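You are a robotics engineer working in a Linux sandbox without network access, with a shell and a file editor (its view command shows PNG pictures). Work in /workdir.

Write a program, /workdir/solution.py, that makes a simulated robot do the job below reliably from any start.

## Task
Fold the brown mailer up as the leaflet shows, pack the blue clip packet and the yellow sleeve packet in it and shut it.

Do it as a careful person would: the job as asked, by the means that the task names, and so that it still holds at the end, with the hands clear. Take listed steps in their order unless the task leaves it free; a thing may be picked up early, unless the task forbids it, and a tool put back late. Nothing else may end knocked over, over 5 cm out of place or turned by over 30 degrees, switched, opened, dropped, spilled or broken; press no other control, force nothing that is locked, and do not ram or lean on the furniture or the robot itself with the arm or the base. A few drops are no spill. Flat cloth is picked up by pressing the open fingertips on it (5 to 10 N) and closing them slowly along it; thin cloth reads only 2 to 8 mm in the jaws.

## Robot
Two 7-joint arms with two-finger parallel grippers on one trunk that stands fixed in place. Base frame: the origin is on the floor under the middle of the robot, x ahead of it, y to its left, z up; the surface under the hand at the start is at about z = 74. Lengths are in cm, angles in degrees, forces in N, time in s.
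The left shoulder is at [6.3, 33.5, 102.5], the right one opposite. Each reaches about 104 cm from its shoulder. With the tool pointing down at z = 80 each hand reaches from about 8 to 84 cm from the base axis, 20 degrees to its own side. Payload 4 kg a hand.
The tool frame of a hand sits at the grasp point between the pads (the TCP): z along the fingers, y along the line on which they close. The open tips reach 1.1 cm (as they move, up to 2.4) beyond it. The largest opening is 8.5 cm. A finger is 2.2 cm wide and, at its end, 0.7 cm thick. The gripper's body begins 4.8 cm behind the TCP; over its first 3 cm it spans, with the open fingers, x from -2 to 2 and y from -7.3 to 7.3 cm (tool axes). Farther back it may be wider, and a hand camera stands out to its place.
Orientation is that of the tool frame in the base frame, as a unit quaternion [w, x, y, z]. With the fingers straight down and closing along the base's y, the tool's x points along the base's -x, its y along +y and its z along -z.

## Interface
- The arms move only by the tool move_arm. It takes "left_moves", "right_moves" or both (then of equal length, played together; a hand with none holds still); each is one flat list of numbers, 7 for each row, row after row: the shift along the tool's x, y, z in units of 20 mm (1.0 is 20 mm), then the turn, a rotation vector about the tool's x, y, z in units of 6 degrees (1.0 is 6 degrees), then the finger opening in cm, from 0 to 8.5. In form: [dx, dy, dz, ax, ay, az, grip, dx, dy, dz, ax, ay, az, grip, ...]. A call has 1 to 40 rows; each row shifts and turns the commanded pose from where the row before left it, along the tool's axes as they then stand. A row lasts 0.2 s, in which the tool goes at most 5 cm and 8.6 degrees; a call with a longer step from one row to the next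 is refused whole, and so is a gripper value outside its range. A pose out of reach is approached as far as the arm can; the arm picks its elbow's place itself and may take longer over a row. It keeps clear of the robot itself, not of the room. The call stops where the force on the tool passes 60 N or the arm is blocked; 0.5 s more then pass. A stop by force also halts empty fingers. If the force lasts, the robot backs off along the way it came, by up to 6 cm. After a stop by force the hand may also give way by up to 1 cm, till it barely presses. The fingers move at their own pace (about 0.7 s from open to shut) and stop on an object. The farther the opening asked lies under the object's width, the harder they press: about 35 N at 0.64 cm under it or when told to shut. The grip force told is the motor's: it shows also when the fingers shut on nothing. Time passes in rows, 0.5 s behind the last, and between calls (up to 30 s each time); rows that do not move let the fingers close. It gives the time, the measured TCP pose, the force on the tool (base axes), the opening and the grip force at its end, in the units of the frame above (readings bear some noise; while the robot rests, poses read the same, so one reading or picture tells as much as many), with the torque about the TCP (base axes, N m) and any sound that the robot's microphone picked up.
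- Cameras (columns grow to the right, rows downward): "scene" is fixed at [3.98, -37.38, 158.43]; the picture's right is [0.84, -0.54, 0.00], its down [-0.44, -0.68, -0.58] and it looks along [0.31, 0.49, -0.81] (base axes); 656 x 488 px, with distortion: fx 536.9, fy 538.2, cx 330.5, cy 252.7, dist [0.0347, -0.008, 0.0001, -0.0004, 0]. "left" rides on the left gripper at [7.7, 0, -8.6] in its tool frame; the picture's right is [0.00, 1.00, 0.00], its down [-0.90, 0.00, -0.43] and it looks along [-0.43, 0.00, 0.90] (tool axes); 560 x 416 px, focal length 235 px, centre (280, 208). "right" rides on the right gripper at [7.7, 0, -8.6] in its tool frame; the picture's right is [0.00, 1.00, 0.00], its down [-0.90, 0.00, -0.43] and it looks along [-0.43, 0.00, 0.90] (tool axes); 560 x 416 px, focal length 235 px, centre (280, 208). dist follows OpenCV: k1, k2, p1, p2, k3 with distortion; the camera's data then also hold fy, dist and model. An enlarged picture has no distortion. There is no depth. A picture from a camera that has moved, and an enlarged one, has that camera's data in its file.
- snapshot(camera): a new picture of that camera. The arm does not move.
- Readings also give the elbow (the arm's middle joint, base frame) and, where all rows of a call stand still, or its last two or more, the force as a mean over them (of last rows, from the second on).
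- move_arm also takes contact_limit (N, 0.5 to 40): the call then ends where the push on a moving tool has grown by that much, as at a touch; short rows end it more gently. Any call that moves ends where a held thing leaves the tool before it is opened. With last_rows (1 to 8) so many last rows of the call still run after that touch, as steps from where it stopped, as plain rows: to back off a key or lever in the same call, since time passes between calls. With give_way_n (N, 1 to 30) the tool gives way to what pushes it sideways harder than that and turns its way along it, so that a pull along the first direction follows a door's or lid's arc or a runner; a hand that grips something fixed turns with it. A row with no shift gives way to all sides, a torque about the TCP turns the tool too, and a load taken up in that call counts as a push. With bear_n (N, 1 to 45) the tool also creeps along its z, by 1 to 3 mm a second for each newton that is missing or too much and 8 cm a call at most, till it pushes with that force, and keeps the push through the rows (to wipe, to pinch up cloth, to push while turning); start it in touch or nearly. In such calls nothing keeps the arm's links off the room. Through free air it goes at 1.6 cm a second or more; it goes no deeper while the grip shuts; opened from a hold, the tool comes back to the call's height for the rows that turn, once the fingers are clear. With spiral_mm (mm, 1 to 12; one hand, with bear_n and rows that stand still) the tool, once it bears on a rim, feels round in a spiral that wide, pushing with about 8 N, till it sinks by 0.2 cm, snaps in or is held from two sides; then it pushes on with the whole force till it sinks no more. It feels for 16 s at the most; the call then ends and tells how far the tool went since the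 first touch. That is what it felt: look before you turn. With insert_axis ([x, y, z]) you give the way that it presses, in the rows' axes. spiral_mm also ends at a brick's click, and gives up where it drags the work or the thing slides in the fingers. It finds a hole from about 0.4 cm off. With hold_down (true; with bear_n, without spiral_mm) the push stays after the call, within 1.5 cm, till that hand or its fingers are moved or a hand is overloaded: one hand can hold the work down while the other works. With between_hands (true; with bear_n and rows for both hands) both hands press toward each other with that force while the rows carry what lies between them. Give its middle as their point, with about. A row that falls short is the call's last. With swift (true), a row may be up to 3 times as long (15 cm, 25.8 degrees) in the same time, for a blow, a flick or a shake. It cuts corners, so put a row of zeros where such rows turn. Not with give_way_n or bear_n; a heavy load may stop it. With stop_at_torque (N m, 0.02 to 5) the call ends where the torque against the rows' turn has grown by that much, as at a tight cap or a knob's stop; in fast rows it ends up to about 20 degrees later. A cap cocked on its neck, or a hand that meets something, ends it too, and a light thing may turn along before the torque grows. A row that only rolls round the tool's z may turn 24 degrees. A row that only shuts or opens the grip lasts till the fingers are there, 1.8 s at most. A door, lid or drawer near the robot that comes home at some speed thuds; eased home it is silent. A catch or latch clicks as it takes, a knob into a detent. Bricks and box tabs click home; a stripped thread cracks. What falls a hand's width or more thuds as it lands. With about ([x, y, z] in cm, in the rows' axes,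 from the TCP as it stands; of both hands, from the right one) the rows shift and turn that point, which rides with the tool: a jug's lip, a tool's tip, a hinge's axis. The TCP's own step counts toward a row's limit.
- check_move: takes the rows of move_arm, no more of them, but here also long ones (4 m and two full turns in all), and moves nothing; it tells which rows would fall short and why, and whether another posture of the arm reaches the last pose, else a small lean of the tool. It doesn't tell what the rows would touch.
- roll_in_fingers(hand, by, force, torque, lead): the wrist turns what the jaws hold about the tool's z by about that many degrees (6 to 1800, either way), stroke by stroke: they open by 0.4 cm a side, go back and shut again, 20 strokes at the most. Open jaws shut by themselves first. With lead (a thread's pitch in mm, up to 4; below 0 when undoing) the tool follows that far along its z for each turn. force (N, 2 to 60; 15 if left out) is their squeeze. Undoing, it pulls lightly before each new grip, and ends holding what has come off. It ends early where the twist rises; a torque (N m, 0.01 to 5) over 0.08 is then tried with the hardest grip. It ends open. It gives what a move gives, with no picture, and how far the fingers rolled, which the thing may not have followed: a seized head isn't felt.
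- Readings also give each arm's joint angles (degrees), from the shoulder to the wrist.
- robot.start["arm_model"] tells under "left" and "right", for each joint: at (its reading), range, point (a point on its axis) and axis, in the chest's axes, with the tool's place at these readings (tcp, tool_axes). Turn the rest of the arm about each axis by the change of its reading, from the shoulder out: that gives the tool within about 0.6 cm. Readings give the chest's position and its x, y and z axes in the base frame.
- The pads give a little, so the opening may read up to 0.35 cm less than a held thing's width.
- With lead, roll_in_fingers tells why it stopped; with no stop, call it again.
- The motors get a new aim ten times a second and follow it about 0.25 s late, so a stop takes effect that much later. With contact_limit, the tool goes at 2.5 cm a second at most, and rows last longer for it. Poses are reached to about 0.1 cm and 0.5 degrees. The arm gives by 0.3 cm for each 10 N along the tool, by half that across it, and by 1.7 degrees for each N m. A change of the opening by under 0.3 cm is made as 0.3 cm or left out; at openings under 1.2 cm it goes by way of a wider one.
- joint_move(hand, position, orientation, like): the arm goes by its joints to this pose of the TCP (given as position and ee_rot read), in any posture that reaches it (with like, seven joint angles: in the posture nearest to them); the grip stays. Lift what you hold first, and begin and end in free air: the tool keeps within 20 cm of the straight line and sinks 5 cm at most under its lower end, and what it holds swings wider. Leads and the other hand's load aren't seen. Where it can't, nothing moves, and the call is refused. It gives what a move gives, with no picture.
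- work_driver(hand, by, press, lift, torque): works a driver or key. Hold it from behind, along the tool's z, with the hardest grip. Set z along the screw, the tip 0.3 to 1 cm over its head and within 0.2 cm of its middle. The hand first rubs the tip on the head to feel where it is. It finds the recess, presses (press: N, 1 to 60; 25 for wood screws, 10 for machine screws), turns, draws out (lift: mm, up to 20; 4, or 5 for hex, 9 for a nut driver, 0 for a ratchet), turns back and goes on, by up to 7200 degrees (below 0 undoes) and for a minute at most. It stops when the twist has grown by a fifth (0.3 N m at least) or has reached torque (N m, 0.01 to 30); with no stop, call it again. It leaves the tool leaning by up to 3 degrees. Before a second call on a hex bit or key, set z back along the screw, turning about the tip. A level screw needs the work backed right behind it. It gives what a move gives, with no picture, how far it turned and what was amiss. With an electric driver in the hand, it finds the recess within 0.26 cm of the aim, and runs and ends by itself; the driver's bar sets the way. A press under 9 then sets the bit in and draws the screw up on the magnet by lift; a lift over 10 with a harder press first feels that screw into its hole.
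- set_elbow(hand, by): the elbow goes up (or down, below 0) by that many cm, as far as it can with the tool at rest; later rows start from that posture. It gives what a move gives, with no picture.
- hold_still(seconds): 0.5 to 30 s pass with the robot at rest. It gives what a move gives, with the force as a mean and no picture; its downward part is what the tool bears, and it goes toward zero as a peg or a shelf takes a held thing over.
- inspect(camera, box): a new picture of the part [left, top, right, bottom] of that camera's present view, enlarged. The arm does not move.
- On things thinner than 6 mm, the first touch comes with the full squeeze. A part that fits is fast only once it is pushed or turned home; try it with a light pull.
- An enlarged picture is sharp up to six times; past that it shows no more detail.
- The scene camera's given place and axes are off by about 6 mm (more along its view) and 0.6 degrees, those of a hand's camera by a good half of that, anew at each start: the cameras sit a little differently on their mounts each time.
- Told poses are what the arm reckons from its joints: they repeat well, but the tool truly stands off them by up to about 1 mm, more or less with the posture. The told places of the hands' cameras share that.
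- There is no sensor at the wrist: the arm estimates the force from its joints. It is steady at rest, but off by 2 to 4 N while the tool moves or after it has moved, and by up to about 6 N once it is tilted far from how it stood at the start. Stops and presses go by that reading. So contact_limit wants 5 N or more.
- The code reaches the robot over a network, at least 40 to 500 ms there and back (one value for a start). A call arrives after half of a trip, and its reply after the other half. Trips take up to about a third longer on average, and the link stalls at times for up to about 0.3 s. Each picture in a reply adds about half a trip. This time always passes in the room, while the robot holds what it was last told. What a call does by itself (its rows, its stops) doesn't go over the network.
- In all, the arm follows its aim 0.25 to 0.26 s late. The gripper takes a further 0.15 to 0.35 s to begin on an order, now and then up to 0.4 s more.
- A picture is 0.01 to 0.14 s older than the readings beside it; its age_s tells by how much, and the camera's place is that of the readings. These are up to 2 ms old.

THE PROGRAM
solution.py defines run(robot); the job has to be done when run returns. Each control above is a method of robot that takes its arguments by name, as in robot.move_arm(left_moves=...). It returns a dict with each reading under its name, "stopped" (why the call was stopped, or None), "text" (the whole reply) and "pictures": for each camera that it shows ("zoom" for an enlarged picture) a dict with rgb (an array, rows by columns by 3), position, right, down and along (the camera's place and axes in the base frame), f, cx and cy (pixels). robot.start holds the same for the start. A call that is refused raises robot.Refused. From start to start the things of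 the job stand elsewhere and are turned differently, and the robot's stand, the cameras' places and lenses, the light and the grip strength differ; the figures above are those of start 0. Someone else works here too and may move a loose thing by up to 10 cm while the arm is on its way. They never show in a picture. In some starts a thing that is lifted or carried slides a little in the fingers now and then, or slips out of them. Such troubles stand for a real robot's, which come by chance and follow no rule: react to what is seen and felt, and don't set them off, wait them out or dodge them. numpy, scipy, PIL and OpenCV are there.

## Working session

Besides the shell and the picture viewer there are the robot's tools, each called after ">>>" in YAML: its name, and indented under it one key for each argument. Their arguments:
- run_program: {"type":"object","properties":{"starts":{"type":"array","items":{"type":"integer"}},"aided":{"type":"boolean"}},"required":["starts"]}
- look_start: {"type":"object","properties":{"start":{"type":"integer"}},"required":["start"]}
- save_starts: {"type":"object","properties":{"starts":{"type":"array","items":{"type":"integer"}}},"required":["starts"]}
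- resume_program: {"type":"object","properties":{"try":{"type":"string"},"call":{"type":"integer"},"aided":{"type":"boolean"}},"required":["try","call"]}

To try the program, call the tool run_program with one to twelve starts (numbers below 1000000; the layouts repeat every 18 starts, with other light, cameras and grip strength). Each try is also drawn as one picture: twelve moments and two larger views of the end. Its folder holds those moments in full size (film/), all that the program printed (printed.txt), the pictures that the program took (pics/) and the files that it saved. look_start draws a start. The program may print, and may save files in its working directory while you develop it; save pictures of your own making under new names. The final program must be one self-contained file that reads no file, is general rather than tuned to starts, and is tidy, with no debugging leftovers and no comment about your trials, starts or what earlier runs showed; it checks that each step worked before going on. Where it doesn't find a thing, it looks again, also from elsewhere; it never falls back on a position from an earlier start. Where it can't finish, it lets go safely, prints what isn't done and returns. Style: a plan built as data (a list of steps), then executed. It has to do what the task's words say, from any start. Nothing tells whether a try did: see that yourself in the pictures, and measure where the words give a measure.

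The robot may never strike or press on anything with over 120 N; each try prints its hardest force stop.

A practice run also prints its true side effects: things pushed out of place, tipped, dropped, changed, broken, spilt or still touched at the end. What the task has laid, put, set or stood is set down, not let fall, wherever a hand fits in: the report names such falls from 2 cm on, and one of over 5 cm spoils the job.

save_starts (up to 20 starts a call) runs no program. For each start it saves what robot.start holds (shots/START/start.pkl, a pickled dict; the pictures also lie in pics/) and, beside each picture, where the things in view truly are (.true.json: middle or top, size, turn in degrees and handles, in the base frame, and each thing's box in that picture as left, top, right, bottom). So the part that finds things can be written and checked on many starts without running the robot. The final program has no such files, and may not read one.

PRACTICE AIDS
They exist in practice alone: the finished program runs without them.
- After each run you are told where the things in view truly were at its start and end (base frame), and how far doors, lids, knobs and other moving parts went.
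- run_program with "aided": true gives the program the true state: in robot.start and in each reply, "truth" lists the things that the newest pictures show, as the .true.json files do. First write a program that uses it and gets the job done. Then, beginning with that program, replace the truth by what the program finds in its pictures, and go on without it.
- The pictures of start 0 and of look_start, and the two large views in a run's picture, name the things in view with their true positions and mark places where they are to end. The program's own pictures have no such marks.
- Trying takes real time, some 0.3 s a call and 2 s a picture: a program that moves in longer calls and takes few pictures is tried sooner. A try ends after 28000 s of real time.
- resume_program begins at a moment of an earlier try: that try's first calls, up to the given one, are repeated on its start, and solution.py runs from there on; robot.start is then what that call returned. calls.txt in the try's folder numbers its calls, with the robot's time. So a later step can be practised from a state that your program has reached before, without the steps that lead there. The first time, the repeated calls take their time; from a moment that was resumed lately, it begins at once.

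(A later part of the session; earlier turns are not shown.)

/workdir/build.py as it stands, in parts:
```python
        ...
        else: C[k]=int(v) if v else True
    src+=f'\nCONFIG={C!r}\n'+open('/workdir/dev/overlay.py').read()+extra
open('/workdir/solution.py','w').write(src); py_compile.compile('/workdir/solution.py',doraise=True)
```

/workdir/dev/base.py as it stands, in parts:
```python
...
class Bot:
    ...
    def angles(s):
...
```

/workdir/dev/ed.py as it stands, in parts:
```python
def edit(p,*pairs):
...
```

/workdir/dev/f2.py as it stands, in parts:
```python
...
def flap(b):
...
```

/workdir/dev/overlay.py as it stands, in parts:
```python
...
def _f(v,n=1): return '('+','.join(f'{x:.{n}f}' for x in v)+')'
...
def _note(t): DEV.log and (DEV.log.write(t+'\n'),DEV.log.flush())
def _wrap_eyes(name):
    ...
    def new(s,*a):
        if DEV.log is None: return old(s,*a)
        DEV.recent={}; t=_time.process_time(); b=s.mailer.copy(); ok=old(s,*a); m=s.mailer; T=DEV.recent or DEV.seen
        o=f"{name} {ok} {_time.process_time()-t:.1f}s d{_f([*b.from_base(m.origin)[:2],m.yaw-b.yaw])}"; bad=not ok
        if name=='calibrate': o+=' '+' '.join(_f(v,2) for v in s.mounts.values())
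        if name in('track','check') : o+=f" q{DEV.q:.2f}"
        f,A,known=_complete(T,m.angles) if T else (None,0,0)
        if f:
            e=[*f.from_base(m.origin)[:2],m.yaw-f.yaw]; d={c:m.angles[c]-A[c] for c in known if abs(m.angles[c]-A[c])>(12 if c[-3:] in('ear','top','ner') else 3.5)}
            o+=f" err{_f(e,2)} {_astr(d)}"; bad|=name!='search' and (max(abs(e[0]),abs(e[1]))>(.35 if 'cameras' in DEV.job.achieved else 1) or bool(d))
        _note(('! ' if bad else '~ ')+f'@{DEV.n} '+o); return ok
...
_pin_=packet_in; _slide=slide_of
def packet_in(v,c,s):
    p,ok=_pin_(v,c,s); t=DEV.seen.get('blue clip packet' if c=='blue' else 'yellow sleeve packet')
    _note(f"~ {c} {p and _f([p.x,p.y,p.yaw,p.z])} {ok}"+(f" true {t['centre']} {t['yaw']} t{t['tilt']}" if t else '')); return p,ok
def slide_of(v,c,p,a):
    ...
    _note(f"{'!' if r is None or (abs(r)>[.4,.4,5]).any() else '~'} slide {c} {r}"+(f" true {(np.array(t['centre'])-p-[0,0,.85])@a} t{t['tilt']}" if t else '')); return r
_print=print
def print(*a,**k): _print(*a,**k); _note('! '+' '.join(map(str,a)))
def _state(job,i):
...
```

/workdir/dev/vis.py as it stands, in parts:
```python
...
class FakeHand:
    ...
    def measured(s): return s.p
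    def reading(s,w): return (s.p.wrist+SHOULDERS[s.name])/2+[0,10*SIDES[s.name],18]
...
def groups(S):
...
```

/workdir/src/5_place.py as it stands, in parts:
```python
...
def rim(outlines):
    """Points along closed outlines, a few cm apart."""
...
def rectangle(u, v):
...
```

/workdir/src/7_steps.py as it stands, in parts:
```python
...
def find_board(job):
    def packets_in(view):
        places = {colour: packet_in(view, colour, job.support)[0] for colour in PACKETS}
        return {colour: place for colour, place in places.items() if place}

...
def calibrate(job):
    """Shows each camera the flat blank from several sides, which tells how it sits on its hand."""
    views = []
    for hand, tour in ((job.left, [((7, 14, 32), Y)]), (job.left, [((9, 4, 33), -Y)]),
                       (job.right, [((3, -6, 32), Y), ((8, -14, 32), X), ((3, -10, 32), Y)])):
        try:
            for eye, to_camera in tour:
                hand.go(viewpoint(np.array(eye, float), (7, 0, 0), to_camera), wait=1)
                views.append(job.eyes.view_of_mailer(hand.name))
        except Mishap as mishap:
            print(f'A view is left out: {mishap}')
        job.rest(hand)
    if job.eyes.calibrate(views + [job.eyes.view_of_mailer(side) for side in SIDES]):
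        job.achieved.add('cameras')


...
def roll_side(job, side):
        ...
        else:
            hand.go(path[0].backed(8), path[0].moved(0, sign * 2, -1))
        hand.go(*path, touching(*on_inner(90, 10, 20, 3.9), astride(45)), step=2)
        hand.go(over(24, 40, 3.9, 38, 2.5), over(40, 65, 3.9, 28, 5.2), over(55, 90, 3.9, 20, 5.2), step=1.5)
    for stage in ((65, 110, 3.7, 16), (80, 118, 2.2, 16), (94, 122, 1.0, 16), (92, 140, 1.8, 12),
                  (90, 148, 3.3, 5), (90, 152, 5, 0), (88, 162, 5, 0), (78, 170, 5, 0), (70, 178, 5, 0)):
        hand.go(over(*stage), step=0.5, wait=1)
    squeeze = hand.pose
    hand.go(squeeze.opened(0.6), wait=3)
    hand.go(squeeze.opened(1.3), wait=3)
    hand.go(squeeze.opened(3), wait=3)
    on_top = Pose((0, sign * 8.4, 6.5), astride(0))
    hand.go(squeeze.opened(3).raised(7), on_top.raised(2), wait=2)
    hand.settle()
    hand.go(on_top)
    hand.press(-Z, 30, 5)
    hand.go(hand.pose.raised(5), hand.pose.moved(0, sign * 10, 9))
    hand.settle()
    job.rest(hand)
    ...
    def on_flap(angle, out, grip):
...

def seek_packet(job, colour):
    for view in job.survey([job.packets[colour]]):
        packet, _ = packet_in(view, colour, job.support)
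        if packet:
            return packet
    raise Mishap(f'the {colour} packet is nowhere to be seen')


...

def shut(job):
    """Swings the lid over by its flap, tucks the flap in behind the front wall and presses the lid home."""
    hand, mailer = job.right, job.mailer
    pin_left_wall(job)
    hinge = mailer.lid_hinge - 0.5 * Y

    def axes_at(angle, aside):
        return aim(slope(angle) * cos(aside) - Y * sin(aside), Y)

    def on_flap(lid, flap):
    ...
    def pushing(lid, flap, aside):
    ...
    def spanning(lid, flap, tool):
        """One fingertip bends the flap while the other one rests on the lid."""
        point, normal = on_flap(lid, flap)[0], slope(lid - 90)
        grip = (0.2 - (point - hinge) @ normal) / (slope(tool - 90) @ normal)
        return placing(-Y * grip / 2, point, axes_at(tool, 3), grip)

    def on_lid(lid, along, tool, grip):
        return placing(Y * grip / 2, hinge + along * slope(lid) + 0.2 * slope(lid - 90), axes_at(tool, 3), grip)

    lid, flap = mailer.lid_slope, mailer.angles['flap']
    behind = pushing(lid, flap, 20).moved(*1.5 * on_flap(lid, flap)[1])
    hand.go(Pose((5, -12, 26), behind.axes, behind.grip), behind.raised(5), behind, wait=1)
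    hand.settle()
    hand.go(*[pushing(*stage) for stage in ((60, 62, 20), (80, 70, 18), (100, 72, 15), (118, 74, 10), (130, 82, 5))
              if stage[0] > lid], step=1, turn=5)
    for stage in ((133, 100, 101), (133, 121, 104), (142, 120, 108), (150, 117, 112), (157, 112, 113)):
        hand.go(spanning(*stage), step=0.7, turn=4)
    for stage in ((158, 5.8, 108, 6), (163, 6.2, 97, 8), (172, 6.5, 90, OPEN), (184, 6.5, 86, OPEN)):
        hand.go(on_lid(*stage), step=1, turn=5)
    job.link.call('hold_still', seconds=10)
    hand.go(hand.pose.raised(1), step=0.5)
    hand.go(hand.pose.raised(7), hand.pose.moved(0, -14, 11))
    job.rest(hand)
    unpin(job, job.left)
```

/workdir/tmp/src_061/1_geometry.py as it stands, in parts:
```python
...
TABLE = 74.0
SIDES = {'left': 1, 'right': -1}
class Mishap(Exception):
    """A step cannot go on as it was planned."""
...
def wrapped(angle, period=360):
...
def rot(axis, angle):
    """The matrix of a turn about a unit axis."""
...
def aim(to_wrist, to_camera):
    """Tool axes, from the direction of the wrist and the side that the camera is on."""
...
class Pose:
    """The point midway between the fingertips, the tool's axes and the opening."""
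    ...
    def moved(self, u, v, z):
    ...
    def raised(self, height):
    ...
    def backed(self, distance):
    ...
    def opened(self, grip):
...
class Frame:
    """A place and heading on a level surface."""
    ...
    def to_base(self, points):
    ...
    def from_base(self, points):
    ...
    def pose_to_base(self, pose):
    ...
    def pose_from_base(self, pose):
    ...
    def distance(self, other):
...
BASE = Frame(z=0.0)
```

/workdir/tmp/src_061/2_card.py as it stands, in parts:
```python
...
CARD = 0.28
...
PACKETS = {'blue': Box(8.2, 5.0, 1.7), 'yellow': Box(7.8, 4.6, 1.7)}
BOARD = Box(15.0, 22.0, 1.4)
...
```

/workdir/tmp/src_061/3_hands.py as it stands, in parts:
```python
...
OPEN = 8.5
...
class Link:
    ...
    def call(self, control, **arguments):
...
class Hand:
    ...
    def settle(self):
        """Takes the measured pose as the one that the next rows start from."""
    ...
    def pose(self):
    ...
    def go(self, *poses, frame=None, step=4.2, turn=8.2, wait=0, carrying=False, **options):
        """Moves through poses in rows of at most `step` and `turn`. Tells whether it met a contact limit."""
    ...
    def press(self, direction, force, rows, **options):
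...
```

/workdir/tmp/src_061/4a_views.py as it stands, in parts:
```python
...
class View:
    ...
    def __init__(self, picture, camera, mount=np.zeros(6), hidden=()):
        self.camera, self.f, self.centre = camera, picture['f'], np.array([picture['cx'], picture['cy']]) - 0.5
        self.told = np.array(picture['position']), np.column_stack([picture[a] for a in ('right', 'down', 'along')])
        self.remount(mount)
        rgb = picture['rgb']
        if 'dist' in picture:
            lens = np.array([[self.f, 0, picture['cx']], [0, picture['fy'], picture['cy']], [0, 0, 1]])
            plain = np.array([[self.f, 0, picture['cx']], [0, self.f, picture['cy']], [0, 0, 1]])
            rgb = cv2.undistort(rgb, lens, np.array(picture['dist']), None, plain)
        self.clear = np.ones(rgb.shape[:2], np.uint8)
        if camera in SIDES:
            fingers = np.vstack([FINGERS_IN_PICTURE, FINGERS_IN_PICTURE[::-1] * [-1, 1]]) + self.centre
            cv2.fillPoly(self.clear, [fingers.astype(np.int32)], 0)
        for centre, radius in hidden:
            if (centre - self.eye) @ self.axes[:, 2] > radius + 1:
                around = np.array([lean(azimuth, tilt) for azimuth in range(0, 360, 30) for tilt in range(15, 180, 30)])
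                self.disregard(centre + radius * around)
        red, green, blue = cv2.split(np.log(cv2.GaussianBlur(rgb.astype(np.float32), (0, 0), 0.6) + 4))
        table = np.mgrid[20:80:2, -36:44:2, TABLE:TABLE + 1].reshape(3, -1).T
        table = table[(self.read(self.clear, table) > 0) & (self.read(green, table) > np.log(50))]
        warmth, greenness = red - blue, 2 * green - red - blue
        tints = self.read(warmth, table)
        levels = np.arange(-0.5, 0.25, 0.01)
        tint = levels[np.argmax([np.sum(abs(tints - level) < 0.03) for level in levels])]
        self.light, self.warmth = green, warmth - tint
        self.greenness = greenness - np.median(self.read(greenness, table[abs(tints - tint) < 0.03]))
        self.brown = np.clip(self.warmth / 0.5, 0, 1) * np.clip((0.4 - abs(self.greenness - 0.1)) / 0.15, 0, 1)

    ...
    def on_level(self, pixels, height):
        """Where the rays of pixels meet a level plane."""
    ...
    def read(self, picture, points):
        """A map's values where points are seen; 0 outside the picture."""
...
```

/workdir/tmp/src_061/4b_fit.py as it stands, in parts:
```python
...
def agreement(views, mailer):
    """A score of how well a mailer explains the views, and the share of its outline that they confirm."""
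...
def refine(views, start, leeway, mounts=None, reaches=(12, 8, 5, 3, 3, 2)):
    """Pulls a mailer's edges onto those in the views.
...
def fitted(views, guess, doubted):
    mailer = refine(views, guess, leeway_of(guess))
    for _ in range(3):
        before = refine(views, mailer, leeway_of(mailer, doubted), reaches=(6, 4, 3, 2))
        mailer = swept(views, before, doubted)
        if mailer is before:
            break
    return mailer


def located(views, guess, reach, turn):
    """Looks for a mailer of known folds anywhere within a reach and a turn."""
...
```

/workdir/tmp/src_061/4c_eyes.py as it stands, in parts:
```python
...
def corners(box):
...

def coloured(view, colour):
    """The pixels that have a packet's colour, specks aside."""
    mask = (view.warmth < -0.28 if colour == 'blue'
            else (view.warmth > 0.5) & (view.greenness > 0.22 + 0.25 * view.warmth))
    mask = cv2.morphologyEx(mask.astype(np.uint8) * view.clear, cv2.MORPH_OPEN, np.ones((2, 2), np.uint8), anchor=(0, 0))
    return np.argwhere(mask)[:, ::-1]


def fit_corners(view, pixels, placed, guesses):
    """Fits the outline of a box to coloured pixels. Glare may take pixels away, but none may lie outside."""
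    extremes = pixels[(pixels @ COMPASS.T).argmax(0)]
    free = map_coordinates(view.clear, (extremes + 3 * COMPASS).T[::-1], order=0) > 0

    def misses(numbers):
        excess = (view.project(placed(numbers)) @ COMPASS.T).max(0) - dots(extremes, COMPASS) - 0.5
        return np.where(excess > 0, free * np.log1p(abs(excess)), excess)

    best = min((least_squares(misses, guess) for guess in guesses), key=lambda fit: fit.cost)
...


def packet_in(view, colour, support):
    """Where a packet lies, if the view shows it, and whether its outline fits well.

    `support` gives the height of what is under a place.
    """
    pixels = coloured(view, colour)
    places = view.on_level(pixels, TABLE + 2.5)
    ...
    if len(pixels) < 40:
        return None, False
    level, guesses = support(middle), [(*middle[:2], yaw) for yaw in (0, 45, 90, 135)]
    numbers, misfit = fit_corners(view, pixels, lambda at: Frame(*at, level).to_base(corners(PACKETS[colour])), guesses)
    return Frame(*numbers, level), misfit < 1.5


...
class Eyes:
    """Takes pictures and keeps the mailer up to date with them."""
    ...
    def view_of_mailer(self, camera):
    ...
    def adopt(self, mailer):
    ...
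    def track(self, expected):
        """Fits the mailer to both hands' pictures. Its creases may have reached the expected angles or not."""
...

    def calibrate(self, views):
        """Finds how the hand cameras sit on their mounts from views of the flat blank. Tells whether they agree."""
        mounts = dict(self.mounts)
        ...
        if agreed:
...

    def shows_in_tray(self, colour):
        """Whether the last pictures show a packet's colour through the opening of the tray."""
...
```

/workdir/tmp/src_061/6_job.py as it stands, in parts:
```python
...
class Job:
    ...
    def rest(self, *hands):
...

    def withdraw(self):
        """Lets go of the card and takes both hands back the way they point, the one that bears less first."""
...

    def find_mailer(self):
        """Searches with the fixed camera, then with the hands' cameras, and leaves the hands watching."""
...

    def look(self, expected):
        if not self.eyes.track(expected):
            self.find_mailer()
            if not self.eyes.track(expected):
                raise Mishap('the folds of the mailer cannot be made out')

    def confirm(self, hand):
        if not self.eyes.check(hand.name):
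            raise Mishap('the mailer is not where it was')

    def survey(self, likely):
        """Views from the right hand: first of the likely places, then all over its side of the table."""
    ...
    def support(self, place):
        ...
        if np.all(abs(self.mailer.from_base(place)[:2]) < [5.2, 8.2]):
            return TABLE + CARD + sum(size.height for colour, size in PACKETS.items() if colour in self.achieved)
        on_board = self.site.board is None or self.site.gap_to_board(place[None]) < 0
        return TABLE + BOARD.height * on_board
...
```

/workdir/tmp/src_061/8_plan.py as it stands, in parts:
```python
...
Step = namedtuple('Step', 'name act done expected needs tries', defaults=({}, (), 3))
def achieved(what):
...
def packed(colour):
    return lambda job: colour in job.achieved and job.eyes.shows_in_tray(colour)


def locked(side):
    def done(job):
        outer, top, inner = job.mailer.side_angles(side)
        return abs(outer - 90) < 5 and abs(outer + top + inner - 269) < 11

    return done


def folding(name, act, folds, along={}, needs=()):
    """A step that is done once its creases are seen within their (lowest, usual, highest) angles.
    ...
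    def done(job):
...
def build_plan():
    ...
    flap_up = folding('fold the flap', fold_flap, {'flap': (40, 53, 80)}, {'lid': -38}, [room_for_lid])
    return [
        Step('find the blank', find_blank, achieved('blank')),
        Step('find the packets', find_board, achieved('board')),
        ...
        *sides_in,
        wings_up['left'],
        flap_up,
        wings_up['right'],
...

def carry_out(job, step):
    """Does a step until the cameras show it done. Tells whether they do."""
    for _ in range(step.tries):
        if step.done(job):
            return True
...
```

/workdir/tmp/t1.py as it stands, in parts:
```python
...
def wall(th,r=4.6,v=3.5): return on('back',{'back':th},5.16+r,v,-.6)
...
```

View /workdir/tmp/m.png

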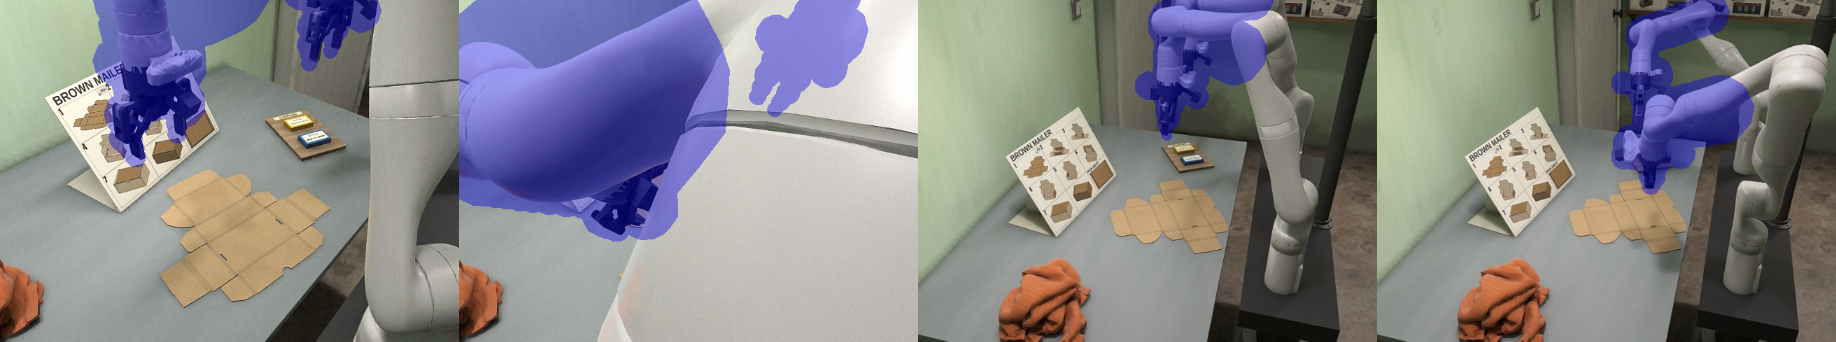

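```bash
cd /workdir; cat > tmp/r1.py <<'E'
import re,glob
for d in sorted(glob.glob('/workdir/runs/06[01]_*')):
    L=open(d+'/log.txt').read().split('\n')
    for i,l in enumerate(L):
        m=re.match(r'# try (\d) roll the (\w+)',l)
        if m:
            h=m.group(2)[0]; rows=[]
            for k in L[i+1:]:
                if k.startswith(('# try','= ')): break
                q=re.match(r'\d+ move t\d+ '+h+r'\d+ \(([-\d.]+),([-\d.]+),([-\d.]+)\) F\((\S+),(\S+),(\S+)\) w([\d.]+)/(\d+)',k)
                if q and 'STOP' not in k: rows.append([float(x) for x in q.groups()])
            j=max(n for n,r in enumerate(rows) if r[2]<2.2)
            print(d[-2:],h,m.group(1),' | '.join(f"{abs(r[1]):.1f} {r[2]:.1f} {r[5]:2.0f} w{r[6]:.1f}/{r[7]:<2.0f}" for r in rows[j-7:j-1]), ' '.join(x for x in l.split() if re.match(r'FR|BA|'+h+'[fb]e',x)))
E
python3 tmp/r1.py; python3 dev/mont.py runs/061_start55 './shot_206,./shot_207,./shot_245,./shot_246' 2 700
```

```text
39 r 1 7.6 3.5  3 w2.5/1  | 7.5 1.9  2 w3.4/1  | 7.7 1.5  2 w2.6/1  | 7.8 1.6  2 w2.0/13 | 8.3 1.6  5 w1.1/6  | 8.4 1.6  6 w0.9/15 FR=87 BA=89 rfe=96 rbe=94
39 l 1 7.8 3.4  4 w2.6/2  | 7.5 1.8  4 w3.2/2  | 7.8 1.4  4 w2.6/2  | 8.1 1.5  8 w1.9/7  | 8.5 1.3 -1 w1.5/0  | 8.6 1.1  0 w0.9/28 FR=89 BA=89 lfe=95 lbe=97
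50 r 1 7.7 3.4  3 w2.8/1  | 7.5 1.8 -0 w3.5/0  | 7.7 1.4  1 w2.6/2  | 7.9 1.5  2 w2.1/13 | 8.3 1.5  4 w1.3/8  | 8.4 1.5  4 w0.9/18 FR=86 BA=89 rfe=93 rbe=95
50 l 1 7.6 3.3  4 w2.7/0  | 7.3 1.9  3 w3.4/1  | 7.6 1.4  2 w2.6/2  | 7.9 1.5  4 w2.1/12 | 8.3 1.5  7 w1.4/9  | 8.5 1.5  7 w0.9/20 FR=89 BA=89 lfe=95 lbe=96
55 r 1 7.6 3.5  3 w2.7/1  | 7.4 1.9  2 w3.4/1  | 7.7 1.5  3 w2.6/2  | 7.8 1.6  4 w2.3/14 | 8.3 1.6  7 w1.3/10 | 8.5 1.6  9 w0.9/9  FR=86 BA=89 rfe=92 rbe=96
55 l 1 7.6 3.4  4 w2.8/2  | 7.4 2.0  4 w3.3/2  | 7.8 1.6  4 w2.5/7  | 7.9 1.6  7 w2.4/14 | 8.1 1.6 10 w2.1/22 | 8.1 1.6 10 w2.0/22 FR=89 BA=89 lfe=97 lbe=99
55 l 2 7.8 3.4  2 w2.8/0  | 7.5 2.0  2 w3.2/1  | 7.8 1.5  2 w2.6/1  | 8.2 1.4  3 w1.8/6  | 8.5 1.4  3 w1.2/6  | 8.6 1.4  3 w1.0/11 FR=89 BA=89 lfe=88 lbe=86
58 r 1 7.7 3.5  3 w2.8/0  | 7.4 1.8 -0 w3.4/1  | 7.7 1.7  3 w2.5/2  | 7.9 1.7  4 w2.2/15 | 8.2 1.7  6 w1.5/14 | 8.5 1.7  6 w1.0/28 FR=86 BA=90 rfe=92 rbe=94
58 l 1 7.6 3.4  2 w2.8/1  | 7.3 1.9  2 w3.3/1  | 7.8 1.7  6 w2.5/5  | 8.0 1.7 10 w2.2/16 | 8.2 1.7 12 w1.6/16 | 8.5 1.7  8 w1.0/14 FR=90 BA=91 lfe=98 lbe=101
59 r 1 7.7 3.5  3 w2.6/1  | 7.5 1.8  1 w3.3/1  | 7.7 1.6  2 w2.6/2  | 7.8 1.6  3 w2.4/12 | 8.1 1.7  4 w1.7/12 | 8.5 1.6  4 w0.9/7  FR=87 BA=91 rfe=98 rbe=96
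59 l 1 7.8 3.5  4 w2.7/2  | 7.4 2.0  4 w3.4/2  | 7.8 1.5  4 w2.6/2  | 8.0 1.5  5 w2.4/14 | 8.2 1.5 10 w1.9/16 | 8.7 1.5  9 w1.0/10 FR=90 BA=91 lfe=99 lbe=98
60 r 1 7.7 3.5  4 w2.6/0  | 7.4 1.8  0 w3.4/1  | 7.5 1.6  2 w2.6/2  | 7.6 1.6  1 w2.2/11 | 8.0 1.6  4 w1.6/10 | 8.3 1.6  6 w0.9/13 FR=87 BA=89 rfe=94 rbe=96
60 l 1 7.7 3.4  1 w2.8/1  | 7.4 1.9  1 w3.3/0  | 7.7 1.5  4 w2.6/2  | 7.9 1.5  6 w2.3/12 | 8.2 1.6 11 w1.8/16 | 8.6 1.5  6 w0.9/8  FR=89 BA=89 lfe=95 lbe=96
62 r 1 7.8 3.5  3 w2.8/1  | 7.4 1.7 -1 w3.2/1  | 7.7 1.5  0 w2.6/2  | 7.8 1.5  2 w2.3/14 | 8.2 1.6  4 w1.5/13 | 8.5 1.6  6 w0.9/22 FR=86 BA=88 rfe=92 rbe=95
62 l 1 7.7 3.4  2 w2.7/1  | 7.3 1.9  3 w3.4/2  | 7.7 1.5  3 w2.6/1  | 7.9 1.5  6 w2.2/12 | 8.2 1.6  9 w1.7/19 | 8.6 1.6  7 w0.9/11 FR=90 BA=89 lfe=98 lbe=100
64 r 1 7.6 3.3  2 w2.8/1  | 7.3 1.7 -0 w3.3/1  | 7.6 1.4  1 w2.6/4  | 8.0 1.4  4 w1.9/5  | 8.4 1.4  5 w1.1/7  | 8.4 1.4  6 w0.9/21 FR=88 BA=89 rfe=97 rbe=95
64 l 1 7.6 3.4  2 w2.8/1  | 7.4 1.9  4 w3.2/2  | 7.7 1.5  0 w2.6/1  | 8.1 1.6  4 w1.9/7  | 8.4 1.5  6 w1.3/10 | 8.6 1.3  0 w0.9/26 FR=89 BA=89 lfe=98 lbe=96
66 r 1 7.6 3.5  3 w2.8/1  | 7.4 1.9  2 w3.2/1  | 7.6 1.5  2 w2.6/2  | 7.8 1.6  6 w2.2/12 | 8.2 1.6  7 w1.4/8  | 8.4 1.6  7 w0.9/15 FR=86 BA=89 rfe=93 rbe=93
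66 l 1 7.6 3.4  2 w2.8/1  | 7.3 1.9  0 w3.4/1  | 7.6 1.6  3 w2.5/1  | 7.8 1.6  7 w2.1/13 | 8.2 1.6  8 w1.4/11 | 8.4 1.5 10 w0.9/12 FR=89 BA=89 lfe=93 lbe=97
67 r 1 7.6 3.6  5 w2.8/0  | 7.5 1.9  2 w3.3/1  | 7.7 1.5  2 w2.5/2  | 7.9 1.5  3 w2.2/13 | 8.2 1.6  5 w1.3/9  | 8.5 1.6  5 w0.9/21 FR=86 BA=89 rfe=93 rbe=93
67 l 1 7.7 3.5  5 w2.8/2  | 7.5 1.9  4 w3.2/1  | 7.8 1.6  5 w2.6/2  | 8.0 1.6  8 w2.2/14 | 8.3 1.6  9 w1.4/14 | 8.6 1.6 10 w0.9/25 FR=89 BA=89 lfe=96 lbe=98
69 r 1 7.7 3.5  4 w2.8/1  | 7.4 1.8  3 w3.2/1  | 7.7 1.6  3 w2.5/1  | 7.8 1.6  3 w2.2/14 | 8.2 1.6  7 w1.4/13 | 8.5 1.6  7 w0.9/32 FR=86 BA=89 rfe=94 rbe=95
69 l 1 7.6 3.4  2 w2.8/0  | 7.3 1.9  2 w3.4/0  | 7.7 1.6  6 w2.5/2  | 7.9 1.6  8 w2.2/17 | 8.3 1.7 10 w1.4/12 | 8.5 1.7 10 w0.9/22 FR=89 BA=89 lfe=96 lbe=98
71 r 1 7.7 3.6  4 w2.8/1  | 7.5 1.9  3 w3.2/1  | 7.6 1.7  5 w2.6/2  | 7.9 1.7  5 w2.2/13 | 8.2 1.8  5 w1.5/14 | 8.5 1.8 10 w0.9/15 FR=86 BA=89 rfe=95 rbe=95
71 l 1 7.6 3.5  3 w2.8/1  | 7.3 1.9  2 w3.4/1  | 7.7 1.6  4 w2.6/2  | 8.0 1.6  8 w2.2/16 | 8.2 1.6 10 w1.6/17 | 8.6 1.6 11 w0.9/19 FR=89 BA=89 lfe=96 lbe=99
runs/061_start55 4
```

View /workdir/tmp/m.png

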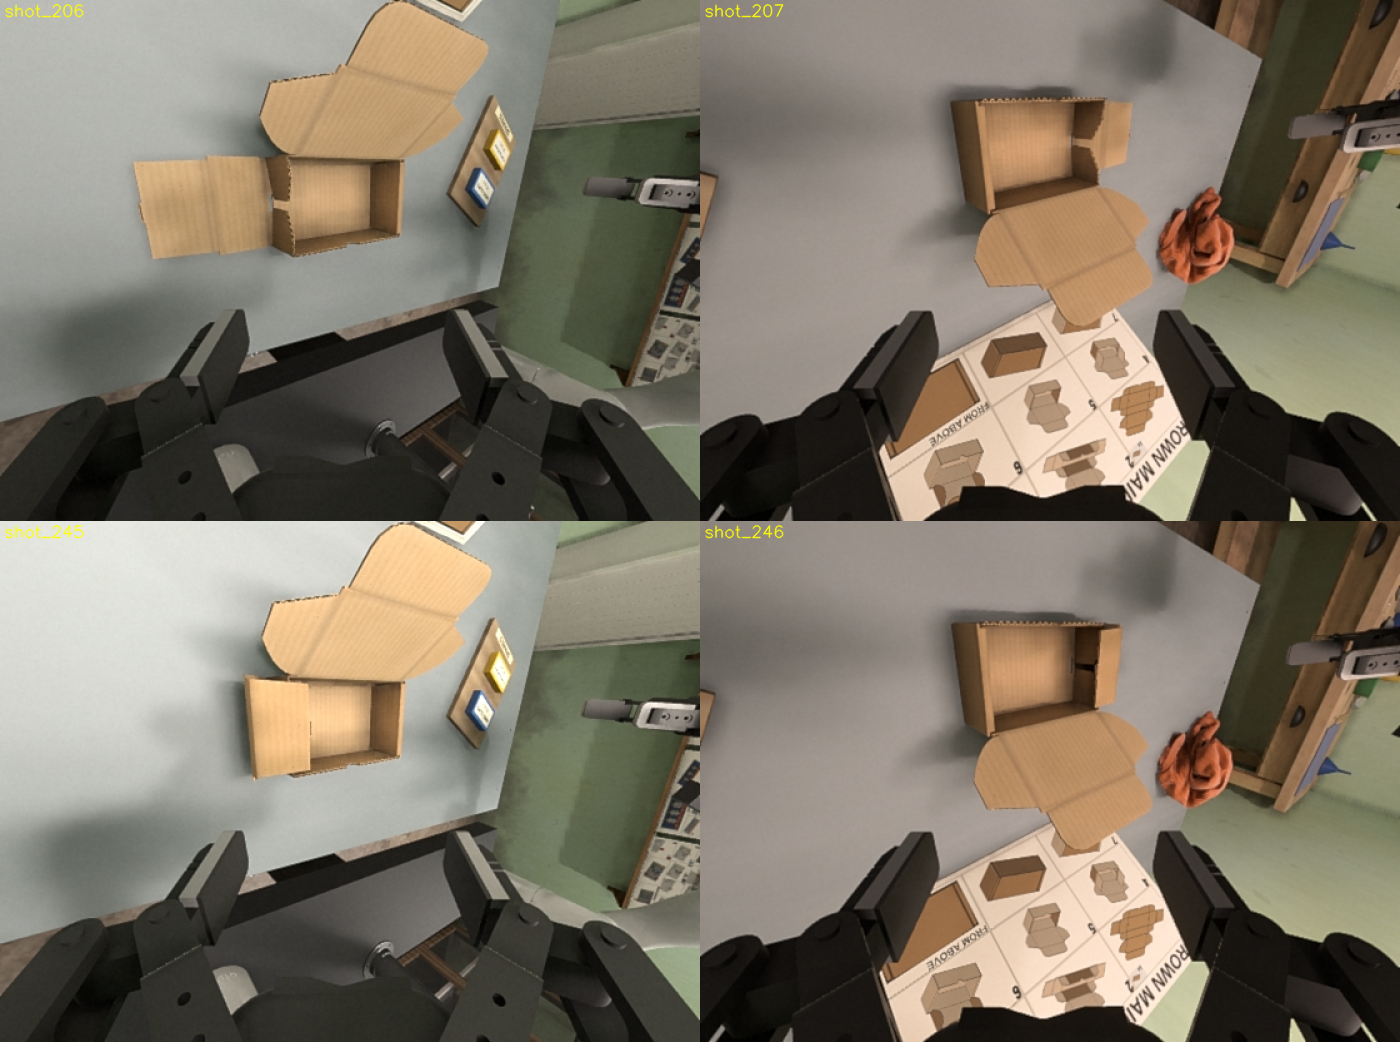

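```bash
cd /workdir; cat dev/ed.py; cat > tmp/e1.py <<'E'
exec(open('dev/ed.py').read())
edit('4a_views.py',
("""        self.greenness = greenness - np.median(self.read(greenness, table[abs(tints - tint) < 0.03]))
""","""        self.greenness = greenness - np.median([0, *self.read(greenness, table[abs(tints - tint) < 0.03])])
"""))
edit('4b_fit.py',
(("def coloured(view, colour):","def fit_corners("),'''def coloured(view, colour):
    """The pixels that have a packet's colour, specks aside."""
    mask = (view.warmth < -0.28 if colour == 'blue'
            else (view.warmth > 0.4) & (view.greenness > 0.17 + 0.25 * view.warmth))
    _, patches, sizes, _ = cv2.connectedComponentsWithStats(mask.astype(np.uint8) * view.clear, connectivity=4)
    areas = np.append(0, sizes[1:, cv2.CC_STAT_AREA])
    return np.argwhere(areas[patches] > max(4, 0.03 * areas.max()))[:, ::-1]


'''),
("""    \"\"\"Where a packet lies, if the view shows it, and whether its outline fits well.

    `support` gives the height of what is under a place.
    \"\"\"
""","""    \"\"\"Where a packet lies, if the view shows it. `support` gives the height of what is under a place.\"\"\"
"""),
("        return None, False\n","        return None\n"),
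("""    numbers, misfit = fit_corners(view, pixels, lambda at: Frame(*at, level).to_base(corners(PACKETS[colour])), guesses)
    return Frame(*numbers, level), misfit < 1.5
""","""    numbers, _ = fit_corners(view, pixels, lambda at: Frame(*at, level).to_base(corners(PACKETS[colour])), guesses)
    return Frame(*numbers, level)
"""))
edit('4c_eyes.py',
(("    def calibrate(self, views):","\0"),'''    def calibrate(self, earlier=()):
        """Fits the flat blank to both hands' pictures and earlier views, and with it how the cameras are mounted."""
        self.views, mounts = [self.view_of_mailer(side) for side in SIDES], dict(self.mounts)
        views = [*self.views, *earlier]
        mailer = refine(views, located(self.views, self.mailer, 14, 45), {}, mounts, reaches=(12, 8, 5, 3, 3, 2, 2, 2))
        agreed = all(agreement([view], mailer)[1] > 0.8 for view in views)
        if agreed:
            self.mounts = mounts
            self.adopt(mailer)
        return agreed

    def in_tray(self, colour):
        """Where the last pictures show a packet's colour through the opening of the tray; None if they hardly do."""
        area, places = 0, []
        for view in self.views:
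            pixels = coloured(view, colour)
            passing = view.on_level(pixels, TABLE + 6)
            inside = np.all(abs(self.mailer.from_base(passing)[:, :2]) < [5.2, 8.2], axis=1)
            area += np.sum((np.linalg.norm(passing[inside] - view.eye, axis=1) / view.f) ** 2)
            places.append(self.mailer.from_base(view.on_level(pixels[inside], TABLE + CARD + PACKETS[colour].height)))
        return np.vstack(places) if area > 4 else None
'''))
E
grep -n "def edit" -A14 dev/ed.py | head -3 >/dev/null
```

```text
def edit(p,*pairs):
    p='/workdir/src/'+p; s=open(p).read()
    for a,b in pairs:
        if isinstance(a,tuple):
            i=s.index(a[0]); j=s.index(a[1],i) if a[1] else len(s); s=s[:i]+b+s[j:]
        else:
            assert s.count(a)==1,(p,a,s.count(a)); s=s.replace(a,b)
    open(p,'w').write(s)
```

```bash
cd /workdir; sed -i 's/"\\0"),/None),/' tmp/e1.py; cat >> tmp/e1.py <<'E'
edit('6_job.py',
(("    def withdraw(self):","    def find_mailer(self):"),'''    def draw_back(self, hand):
        hand.settle()
        if hand.pose.tip[2] < 22:
            if hand.reading('grip_width') > 0.15:
                hand.go(hand.pose.opened(min(OPEN, hand.reading('grip_width') + 1.5)), wait=2)
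            clear = hand.pose.backed(10)
            hand.go(clear, clear.raised(max(0, 22 - clear.tip[2])), step=2)
            hand.settle()
        self.rest(hand)

    def withdraw(self):
        """Lets go and takes both hands back the way they point, the one that bears less first."""
        for hand in sorted(self.hands.values(), key=lambda hand: hand.reading('force')[2]):
            for _ in range(3):
                try:
                    self.draw_back(hand)
                    break
                except Mishap as mishap:
                    print(f'While drawing back: {mishap}')

'''),
(("    def look(self, expected):","    def confirm("),'''    def look(self, expected):
        def seen():
            return self.eyes.track(expected) if 'cameras' in self.achieved else self.eyes.calibrate()

        if not seen():
            self.find_mailer()
            if not seen():
                raise Mishap('the folds of the mailer cannot be made out')

'''),
("""            return TABLE + CARD + sum(size.height for colour, size in PACKETS.items() if colour in self.achieved)
""","""            return TABLE + CARD
"""))
edit('7_steps.py',
("packet_in(view, colour, job.support)[0] for","packet_in(view, colour, job.support) for"),
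("    if job.eyes.calibrate(views + [job.eyes.view_of_mailer(side) for side in SIDES]):","    if job.eyes.calibrate(views):"),
("""    hand.go(squeeze.opened(0.6), wait=3)
    hand.go(squeeze.opened(1.3), wait=3)
""","""    for _ in range(3):
        hand.go(squeeze.opened(0.6), wait=3)
        home = hand.reading('grip_width') < 1.2
        hand.go(squeeze.opened(1.3), wait=3)
        if home:
            break
"""),
(("def seek_packet(job, colour):","def shut(job):"),'''SLOTS = {'blue': 3.2, 'yellow': -3.2}
TIPS_ABOVE_SUPPORT = 0.35


def seek_packet(job, colour, likely):
    for view in job.survey([likely]):
        packet = packet_in(view, colour, job.support)
        if packet:
            return packet
    raise Mishap(f'the {colour} packet is nowhere to be seen')


def nudge(hand, colour, packet, goal):
    """Slides a packet to a goal by two fingertips on its top."""
    on_top = Pose((0, 0, PACKETS[colour].height), aim(Z, X), 2)
    hand.go(on_top.raised(5.5), on_top.raised(0.3), frame=packet, step=2.5)
    hand.press(-Z, 8, 2)
    hand.go(goal.pose_to_base(packet.pose_from_base(hand.target)), frame=BASE, step=0.6, turn=4, bear_n=8)
    hand.go(hand.pose.raised(6))


def crowding(job, view, colour):
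    """How far a packet has to go sideways before the fingers fit on both sides of it."""
    packet, size = job.packets[colour], PACKETS[colour]
    others = [(view.on_level(coloured(view, other), packet.z + size.height), 2.1) for other in PACKETS if other != colour]
    others.append((job.mailer.to_base(rim([rectangle(5.3, 8.9)])), 5.0))
    if packet.z == TABLE:
        others.append((job.site.board.to_base(rim([rectangle(BOARD.length / 2, BOARD.width / 2)])), 2.1))
    shifts = [0.0]
    for points, room in others:
        shifts += [-np.sign(v) * max(0, size.width / 2 + room - abs(v)) for u, v, _ in packet.from_base(points)
                   if abs(u) < 2.2]
    return max(shifts, key=abs)


def grasp_packet(job, colour):
    """Takes a packet across its width, once a look from just above has shown that it lies there, and free."""
    hand, size = job.right, PACKETS[colour]
    grasp = Pose((0, 0, TIPS_ABOVE_SUPPORT), aim(Z, X), size.width + 2.6)
    for _ in range(8):
        before = job.packets[colour]
        before.yaw = 150 + wrapped(before.yaw - 150, 180)
        hand.go(grasp.raised(7), frame=before, wait=1)
        hand.settle()
        view = job.eyes.view('right')
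        packet = job.packets[colour] = packet_in(view, colour, job.support) or seek_packet(job, colour, before)
        packet.yaw = before.yaw + wrapped(packet.yaw - before.yaw, 180)
        if packet.distance(before) < 1.5 and abs(packet.yaw - before.yaw) < 8:
            shift = crowding(job, view, colour)
            if not shift:
                break
            goal = job.packets[colour] = Frame(*packet.to_base([0, shift + np.sign(shift), 0])[:2], packet.yaw, packet.z)
            nudge(hand, colour, packet, goal)
    else:
        raise Mishap(f'the {colour} packet cannot be got at')
    if hand.go(grasp.raised(3), grasp.raised(0.3), frame=packet, step=2, contact_limit=10):
        raise Mishap(f'something is in the way of the {colour} packet')
    held = grasp.opened(size.width - 0.6)
    hand.go(grasp, held, frame=packet, wait=4)
    if abs(hand.reading('grip_width') - size.width) > 0.5:
        raise Mishap(f'the {colour} packet is not in the fingers')
    return packet.pose_to_base(held)


def set_down(hand, pose):
    """Lowers a held packet to where it should meet its support, and lets go if it does meet it there."""
    hand.go(pose.backed(0.9), step=1.5, contact_limit=10, carrying=True)
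    if hand.pose.tip[2] > pose.tip[2] + 1.4:
        raise Mishap('the packet met something on its way down')
    hand.go(pose.raised(-0.8), step=0.4, contact_limit=6, carrying=True)
    loose = hand.pose.opened(hand.reading('grip_width') + 1.0)
    hand.go(loose, wait=3)
    hand.go(loose.backed(3), loose.backed(9))


def holding(u, v, height, grip, roll=0):
    """The pose that holds a packet lengthwise in the mailer with its underside at a height."""
    return Pose((u, v, height + TIPS_ABOVE_SUPPORT), rot(X, roll) @ aim(Z, -X), grip)


def carry_in(job, colour):
    """Brings a packet in over the right wall and sets it in its half of the tray, the hand leaning off the wall."""
    hand, mailer = job.right, job.mailer
    taken, v = grasp_packet(job, colour), SLOTS[colour]
    beside = holding(-2.2, -14, 7.6, taken.grip)
    hand.go(hand.pose.raised(2.6), step=1.5, carrying=True)
    way_back = []
    try:
        hand.go(beside.moved(0, -1, -3.6), beside, step=2.5, carrying=True)
        job.confirm(job.left)
        way_back.append(beside)
        hand.go(beside.moved(0, 10, 0), holding(0, 0, 7.6, taken.grip), step=2.5, carrying=True)
        way_back.append(beside.moved(0, 10, 0))
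        slide = slide_of(job.eyes.view('right'), colour, hand.measured().tip - TIPS_ABOVE_SUPPORT * Z, mailer.axes)
        if slide is None or np.any(abs(slide) > [2.3, 1.8, 18]):
            raise Mishap(f'the {colour} packet has shifted in the fingers')
        job.confirm(job.left)
        down = holding(0.15 - slide[0], v, CARD + 0.5, taken.grip, 11 * np.sign(v))
        way_back.append(down.backed(7))
        hand.go(down.backed(7), carrying=True)
        set_down(hand, down)
    except Slip:
        job.packets[colour] = Frame(*hand.target.tip[:2], job.packets[colour].yaw)
        raise
    except Mishap:
        taken = mailer.pose_from_base(taken)
        hand.go(*way_back[::-1], taken.raised(5), step=2.5, carrying=True)
        set_down(hand, taken)
        raise


def arrange(job, colour):
    """Slides a packet that lies amiss in the tray to a place where it is clear of the wings and the flap."""
    hand, mailer = job.right, job.mailer
    hand.go(holding(-1, 0, 16, OPEN), holding(0, 0, 8, OPEN), wait=1)
    packet = packet_in(job.eyes.view('right'), colour, job.support)
    if packet is None:
        raise Mishap(f'the {colour} packet cannot be made out in the tray')
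    packet.yaw = mailer.yaw + 180 + wrapped(packet.yaw - mailer.yaw, 180)
    v = mailer.from_base(packet.origin)[1]
    slot = SLOTS[colour] if not job.achieved & set(PACKETS) else np.clip(v, -3.2, 3.2)
    nudge(hand, colour, packet, Frame(*mailer.to_base([0.15, slot, 0])[:2], mailer.yaw + 180, packet.z))


def pack(job, colour):
    job.achieved.discard(colour)
    if job.eyes.in_tray(colour) is None:
        carry_in(job, colour)
    else:
        arrange(job, colour)
    job.achieved.add(colour)
    job.rest(job.right)


'''),
(("    lid, flap = mailer.lid_slope, mailer.angles['flap']\n    behind = pushing","    job.link.call('hold_still', seconds=10)"),'''    def tuck(lid, flap):
        behind = pushing(lid, flap, 20).moved(*1.5 * on_flap(lid, flap)[1])
        way = [Pose((5, -12, 26), behind.axes, behind.grip), behind.raised(5), behind]
        hand.go(*way, wait=1)
        hand.settle()
        swing = [pushing(*stage) for stage in ((60, 62, 20), (80, 70, 18), (100, 72, 15), (118, 74, 10), (130, 82, 5))
                 if stage[0] > lid]
        hand.go(*swing, step=1, turn=5)
        way += swing
        for stage in ((133, 100, 101), (133, 121, 104), (142, 120, 108), (150, 117, 112), (157, 112, 113)):
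            hand.go(spanning(*stage), step=0.7, turn=4)
            if hand.reading('force')[2] > 17:
                hand.go(*way[::-1], step=1.5, turn=5)
                raise Mishap('the lid has caught on a wall')
            way.append(spanning(*stage))
        hand.go(on_lid(158, 5.8, 108, 6), step=1, turn=5)
        hand.go(on_lid(163, 6.2, 97, 8), step=1, turn=5)

    if mailer.lid_slope < 160:
        tuck(mailer.lid_slope, mailer.angles['flap'])
    else:
        hand.go(on_lid(172, 6.5, 90, OPEN).raised(8))
    hand.go(on_lid(172, 6.5, 90, OPEN), step=1, turn=5)
    hand.go(on_lid(184, 6.5, 86, OPEN), step=1, turn=5)
'''))
edit('8_plan.py',
("""    return lambda job: colour in job.achieved and job.eyes.shows_in_tray(colour)
""","""    def done(job):
        places = job.eyes.in_tray(colour)
        return (colour in job.achieved and places is not None
                and np.mean((places[:, 0] < -4.8) | (abs(places[:, 1]) > 6.6)) < 0.02)

    return done
"""),
("""    return [
        Step('find the blank'""","""    lid_ready = [wings_up['left'], flap_up, wings_up['right']]
    wings = {f'{side} wing': 101 for side in SIDES}
    return [
        Step('find the blank'"""),
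(("        wings_up['left'],\n        flap_up,","    ]\n\n\ndef carry_out"),'''        *lid_ready,
        *(Step(f'pack the {colour} packet', partial(pack, colour=colour), packed(colour), {**wings, 'flap': 53},
               [room_for_lid], tries=5) for colour in PACKETS),
        folding('shut the lid', shut, {'lid': (85, 91, 110)}, {**wings, 'flap': 88}, [room_for_lid, *lid_ready]),
'''))
E
cp -r src tmp/src_061b; python3 tmp/e1.py && python3 - <<'E'
s=open('/workdir/dev/overlay.py').read()
s=s.replace("p,ok=_pin_(v,c,s);","p=_pin_(v,c,s);").replace("{p and _f([p.x,p.y,p.yaw,p.z])} {ok}","{p and _f([p.x,p.y,p.yaw,p.z])}").replace("if t else '')); return p,ok","if t else '')); return p")
s=s.replace("_print=print\n","""_crowd=crowding
def crowding(j,v,c):
    r=_crowd(j,v,c)
    if r: _note(f'! crowding {c} {r:.2f}')
    return r
_intray=Eyes.in_tray
def _in_tray(s,c):
    r=_intray(s,c)
    if r is not None: _note(f"~ tray {c} u{np.percentile(r[:,0],[1,99])} v{np.percentile(r[:,1],[1,99])}")
    return r
Eyes.in_tray=_in_tray
_print=print
""")
s=s.replace("if name in('track','check') :","if name in('track','check','calibrate') :")
open('/workdir/dev/overlay.py','w').write(s)
E
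./build.py && echo built
```

```text
builtTraceback (most recent call last):
  File "/workdir/tmp/e1.py", line 6, in <module>
    edit('4b_fit.py',
    ~~~~^^^^^^^^^^^^^
    (("def coloured(view, colour):","def fit_corners("),'''def coloured(view, colour):
    ^^^^^^^^^^^^^^^^^^^^^^^^^^^^^^^^^^^^^^^^^^^^^^^^^^^^^^^^^^^^^^^^^^^^^^^^^^^^^^^^^^
    ...<19 lines>...
        return Frame(*numbers, level)
        ^^^^^^^^^^^^^^^^^^^^^^^^^^^^^
    """))
    ^^^^^
  File "<string>", line 5, in edit
ValueError: substring not found
```

```bash
cd /workdir; grep -ln "def coloured\|def best_frame\|def rim_samples\|def board_in\|^class Eyes" src/*; grep -n "^def \|^class " src/4c_eyes.py | head -4; cp tmp/src_061b/* src/; sed -i "s/edit('4b_fit.py',/edit('4c_eyes.py',/" tmp/e1.py; python3 tmp/e1.py && python3 - <<'E'
s=open('/workdir/dev/overlay.py').read()
s=s.replace("p,ok=_pin_(v,c,s);","p=_pin_(v,c,s);").replace("{p and _f([p.x,p.y,p.yaw,p.z])} {ok}","{p and _f([p.x,p.y,p.yaw,p.z])}").replace("if t else '')); return p,ok","if t else '')); return p")
s=s.replace("_print=print\n","""_crowd=crowding
def crowding(j,v,c):
    r=_crowd(j,v,c)
    if r: _note(f'! crowding {c} {r:.2f}')
    return r
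_intray=Eyes.in_tray
def _in_tray(s,c):
    r=_intray(s,c)
    if r is not None: _note(f"~ tray {c} u{np.percentile(r[:,0],[1,99])} v{np.percentile(r[:,1],[1,99])}")
    return r
Eyes.in_tray=_in_tray
_print=print
""")
s=s.replace("if name in('track','check') :","if name in('track','check','calibrate') :")
open('/workdir/dev/overlay.py','w').write(s)
E
./build.py && echo built; grep -c "_crowd" dev/overlay.py
```

```text
src/4a_views.py
src/4b_fit.py
src/4c_eyes.py
9:def corners(box):
13:def coloured(view, colour):
21:def fit_corners(view, pixels, placed, guesses):
34:def packet_in(view, colour, support):
built
2
```

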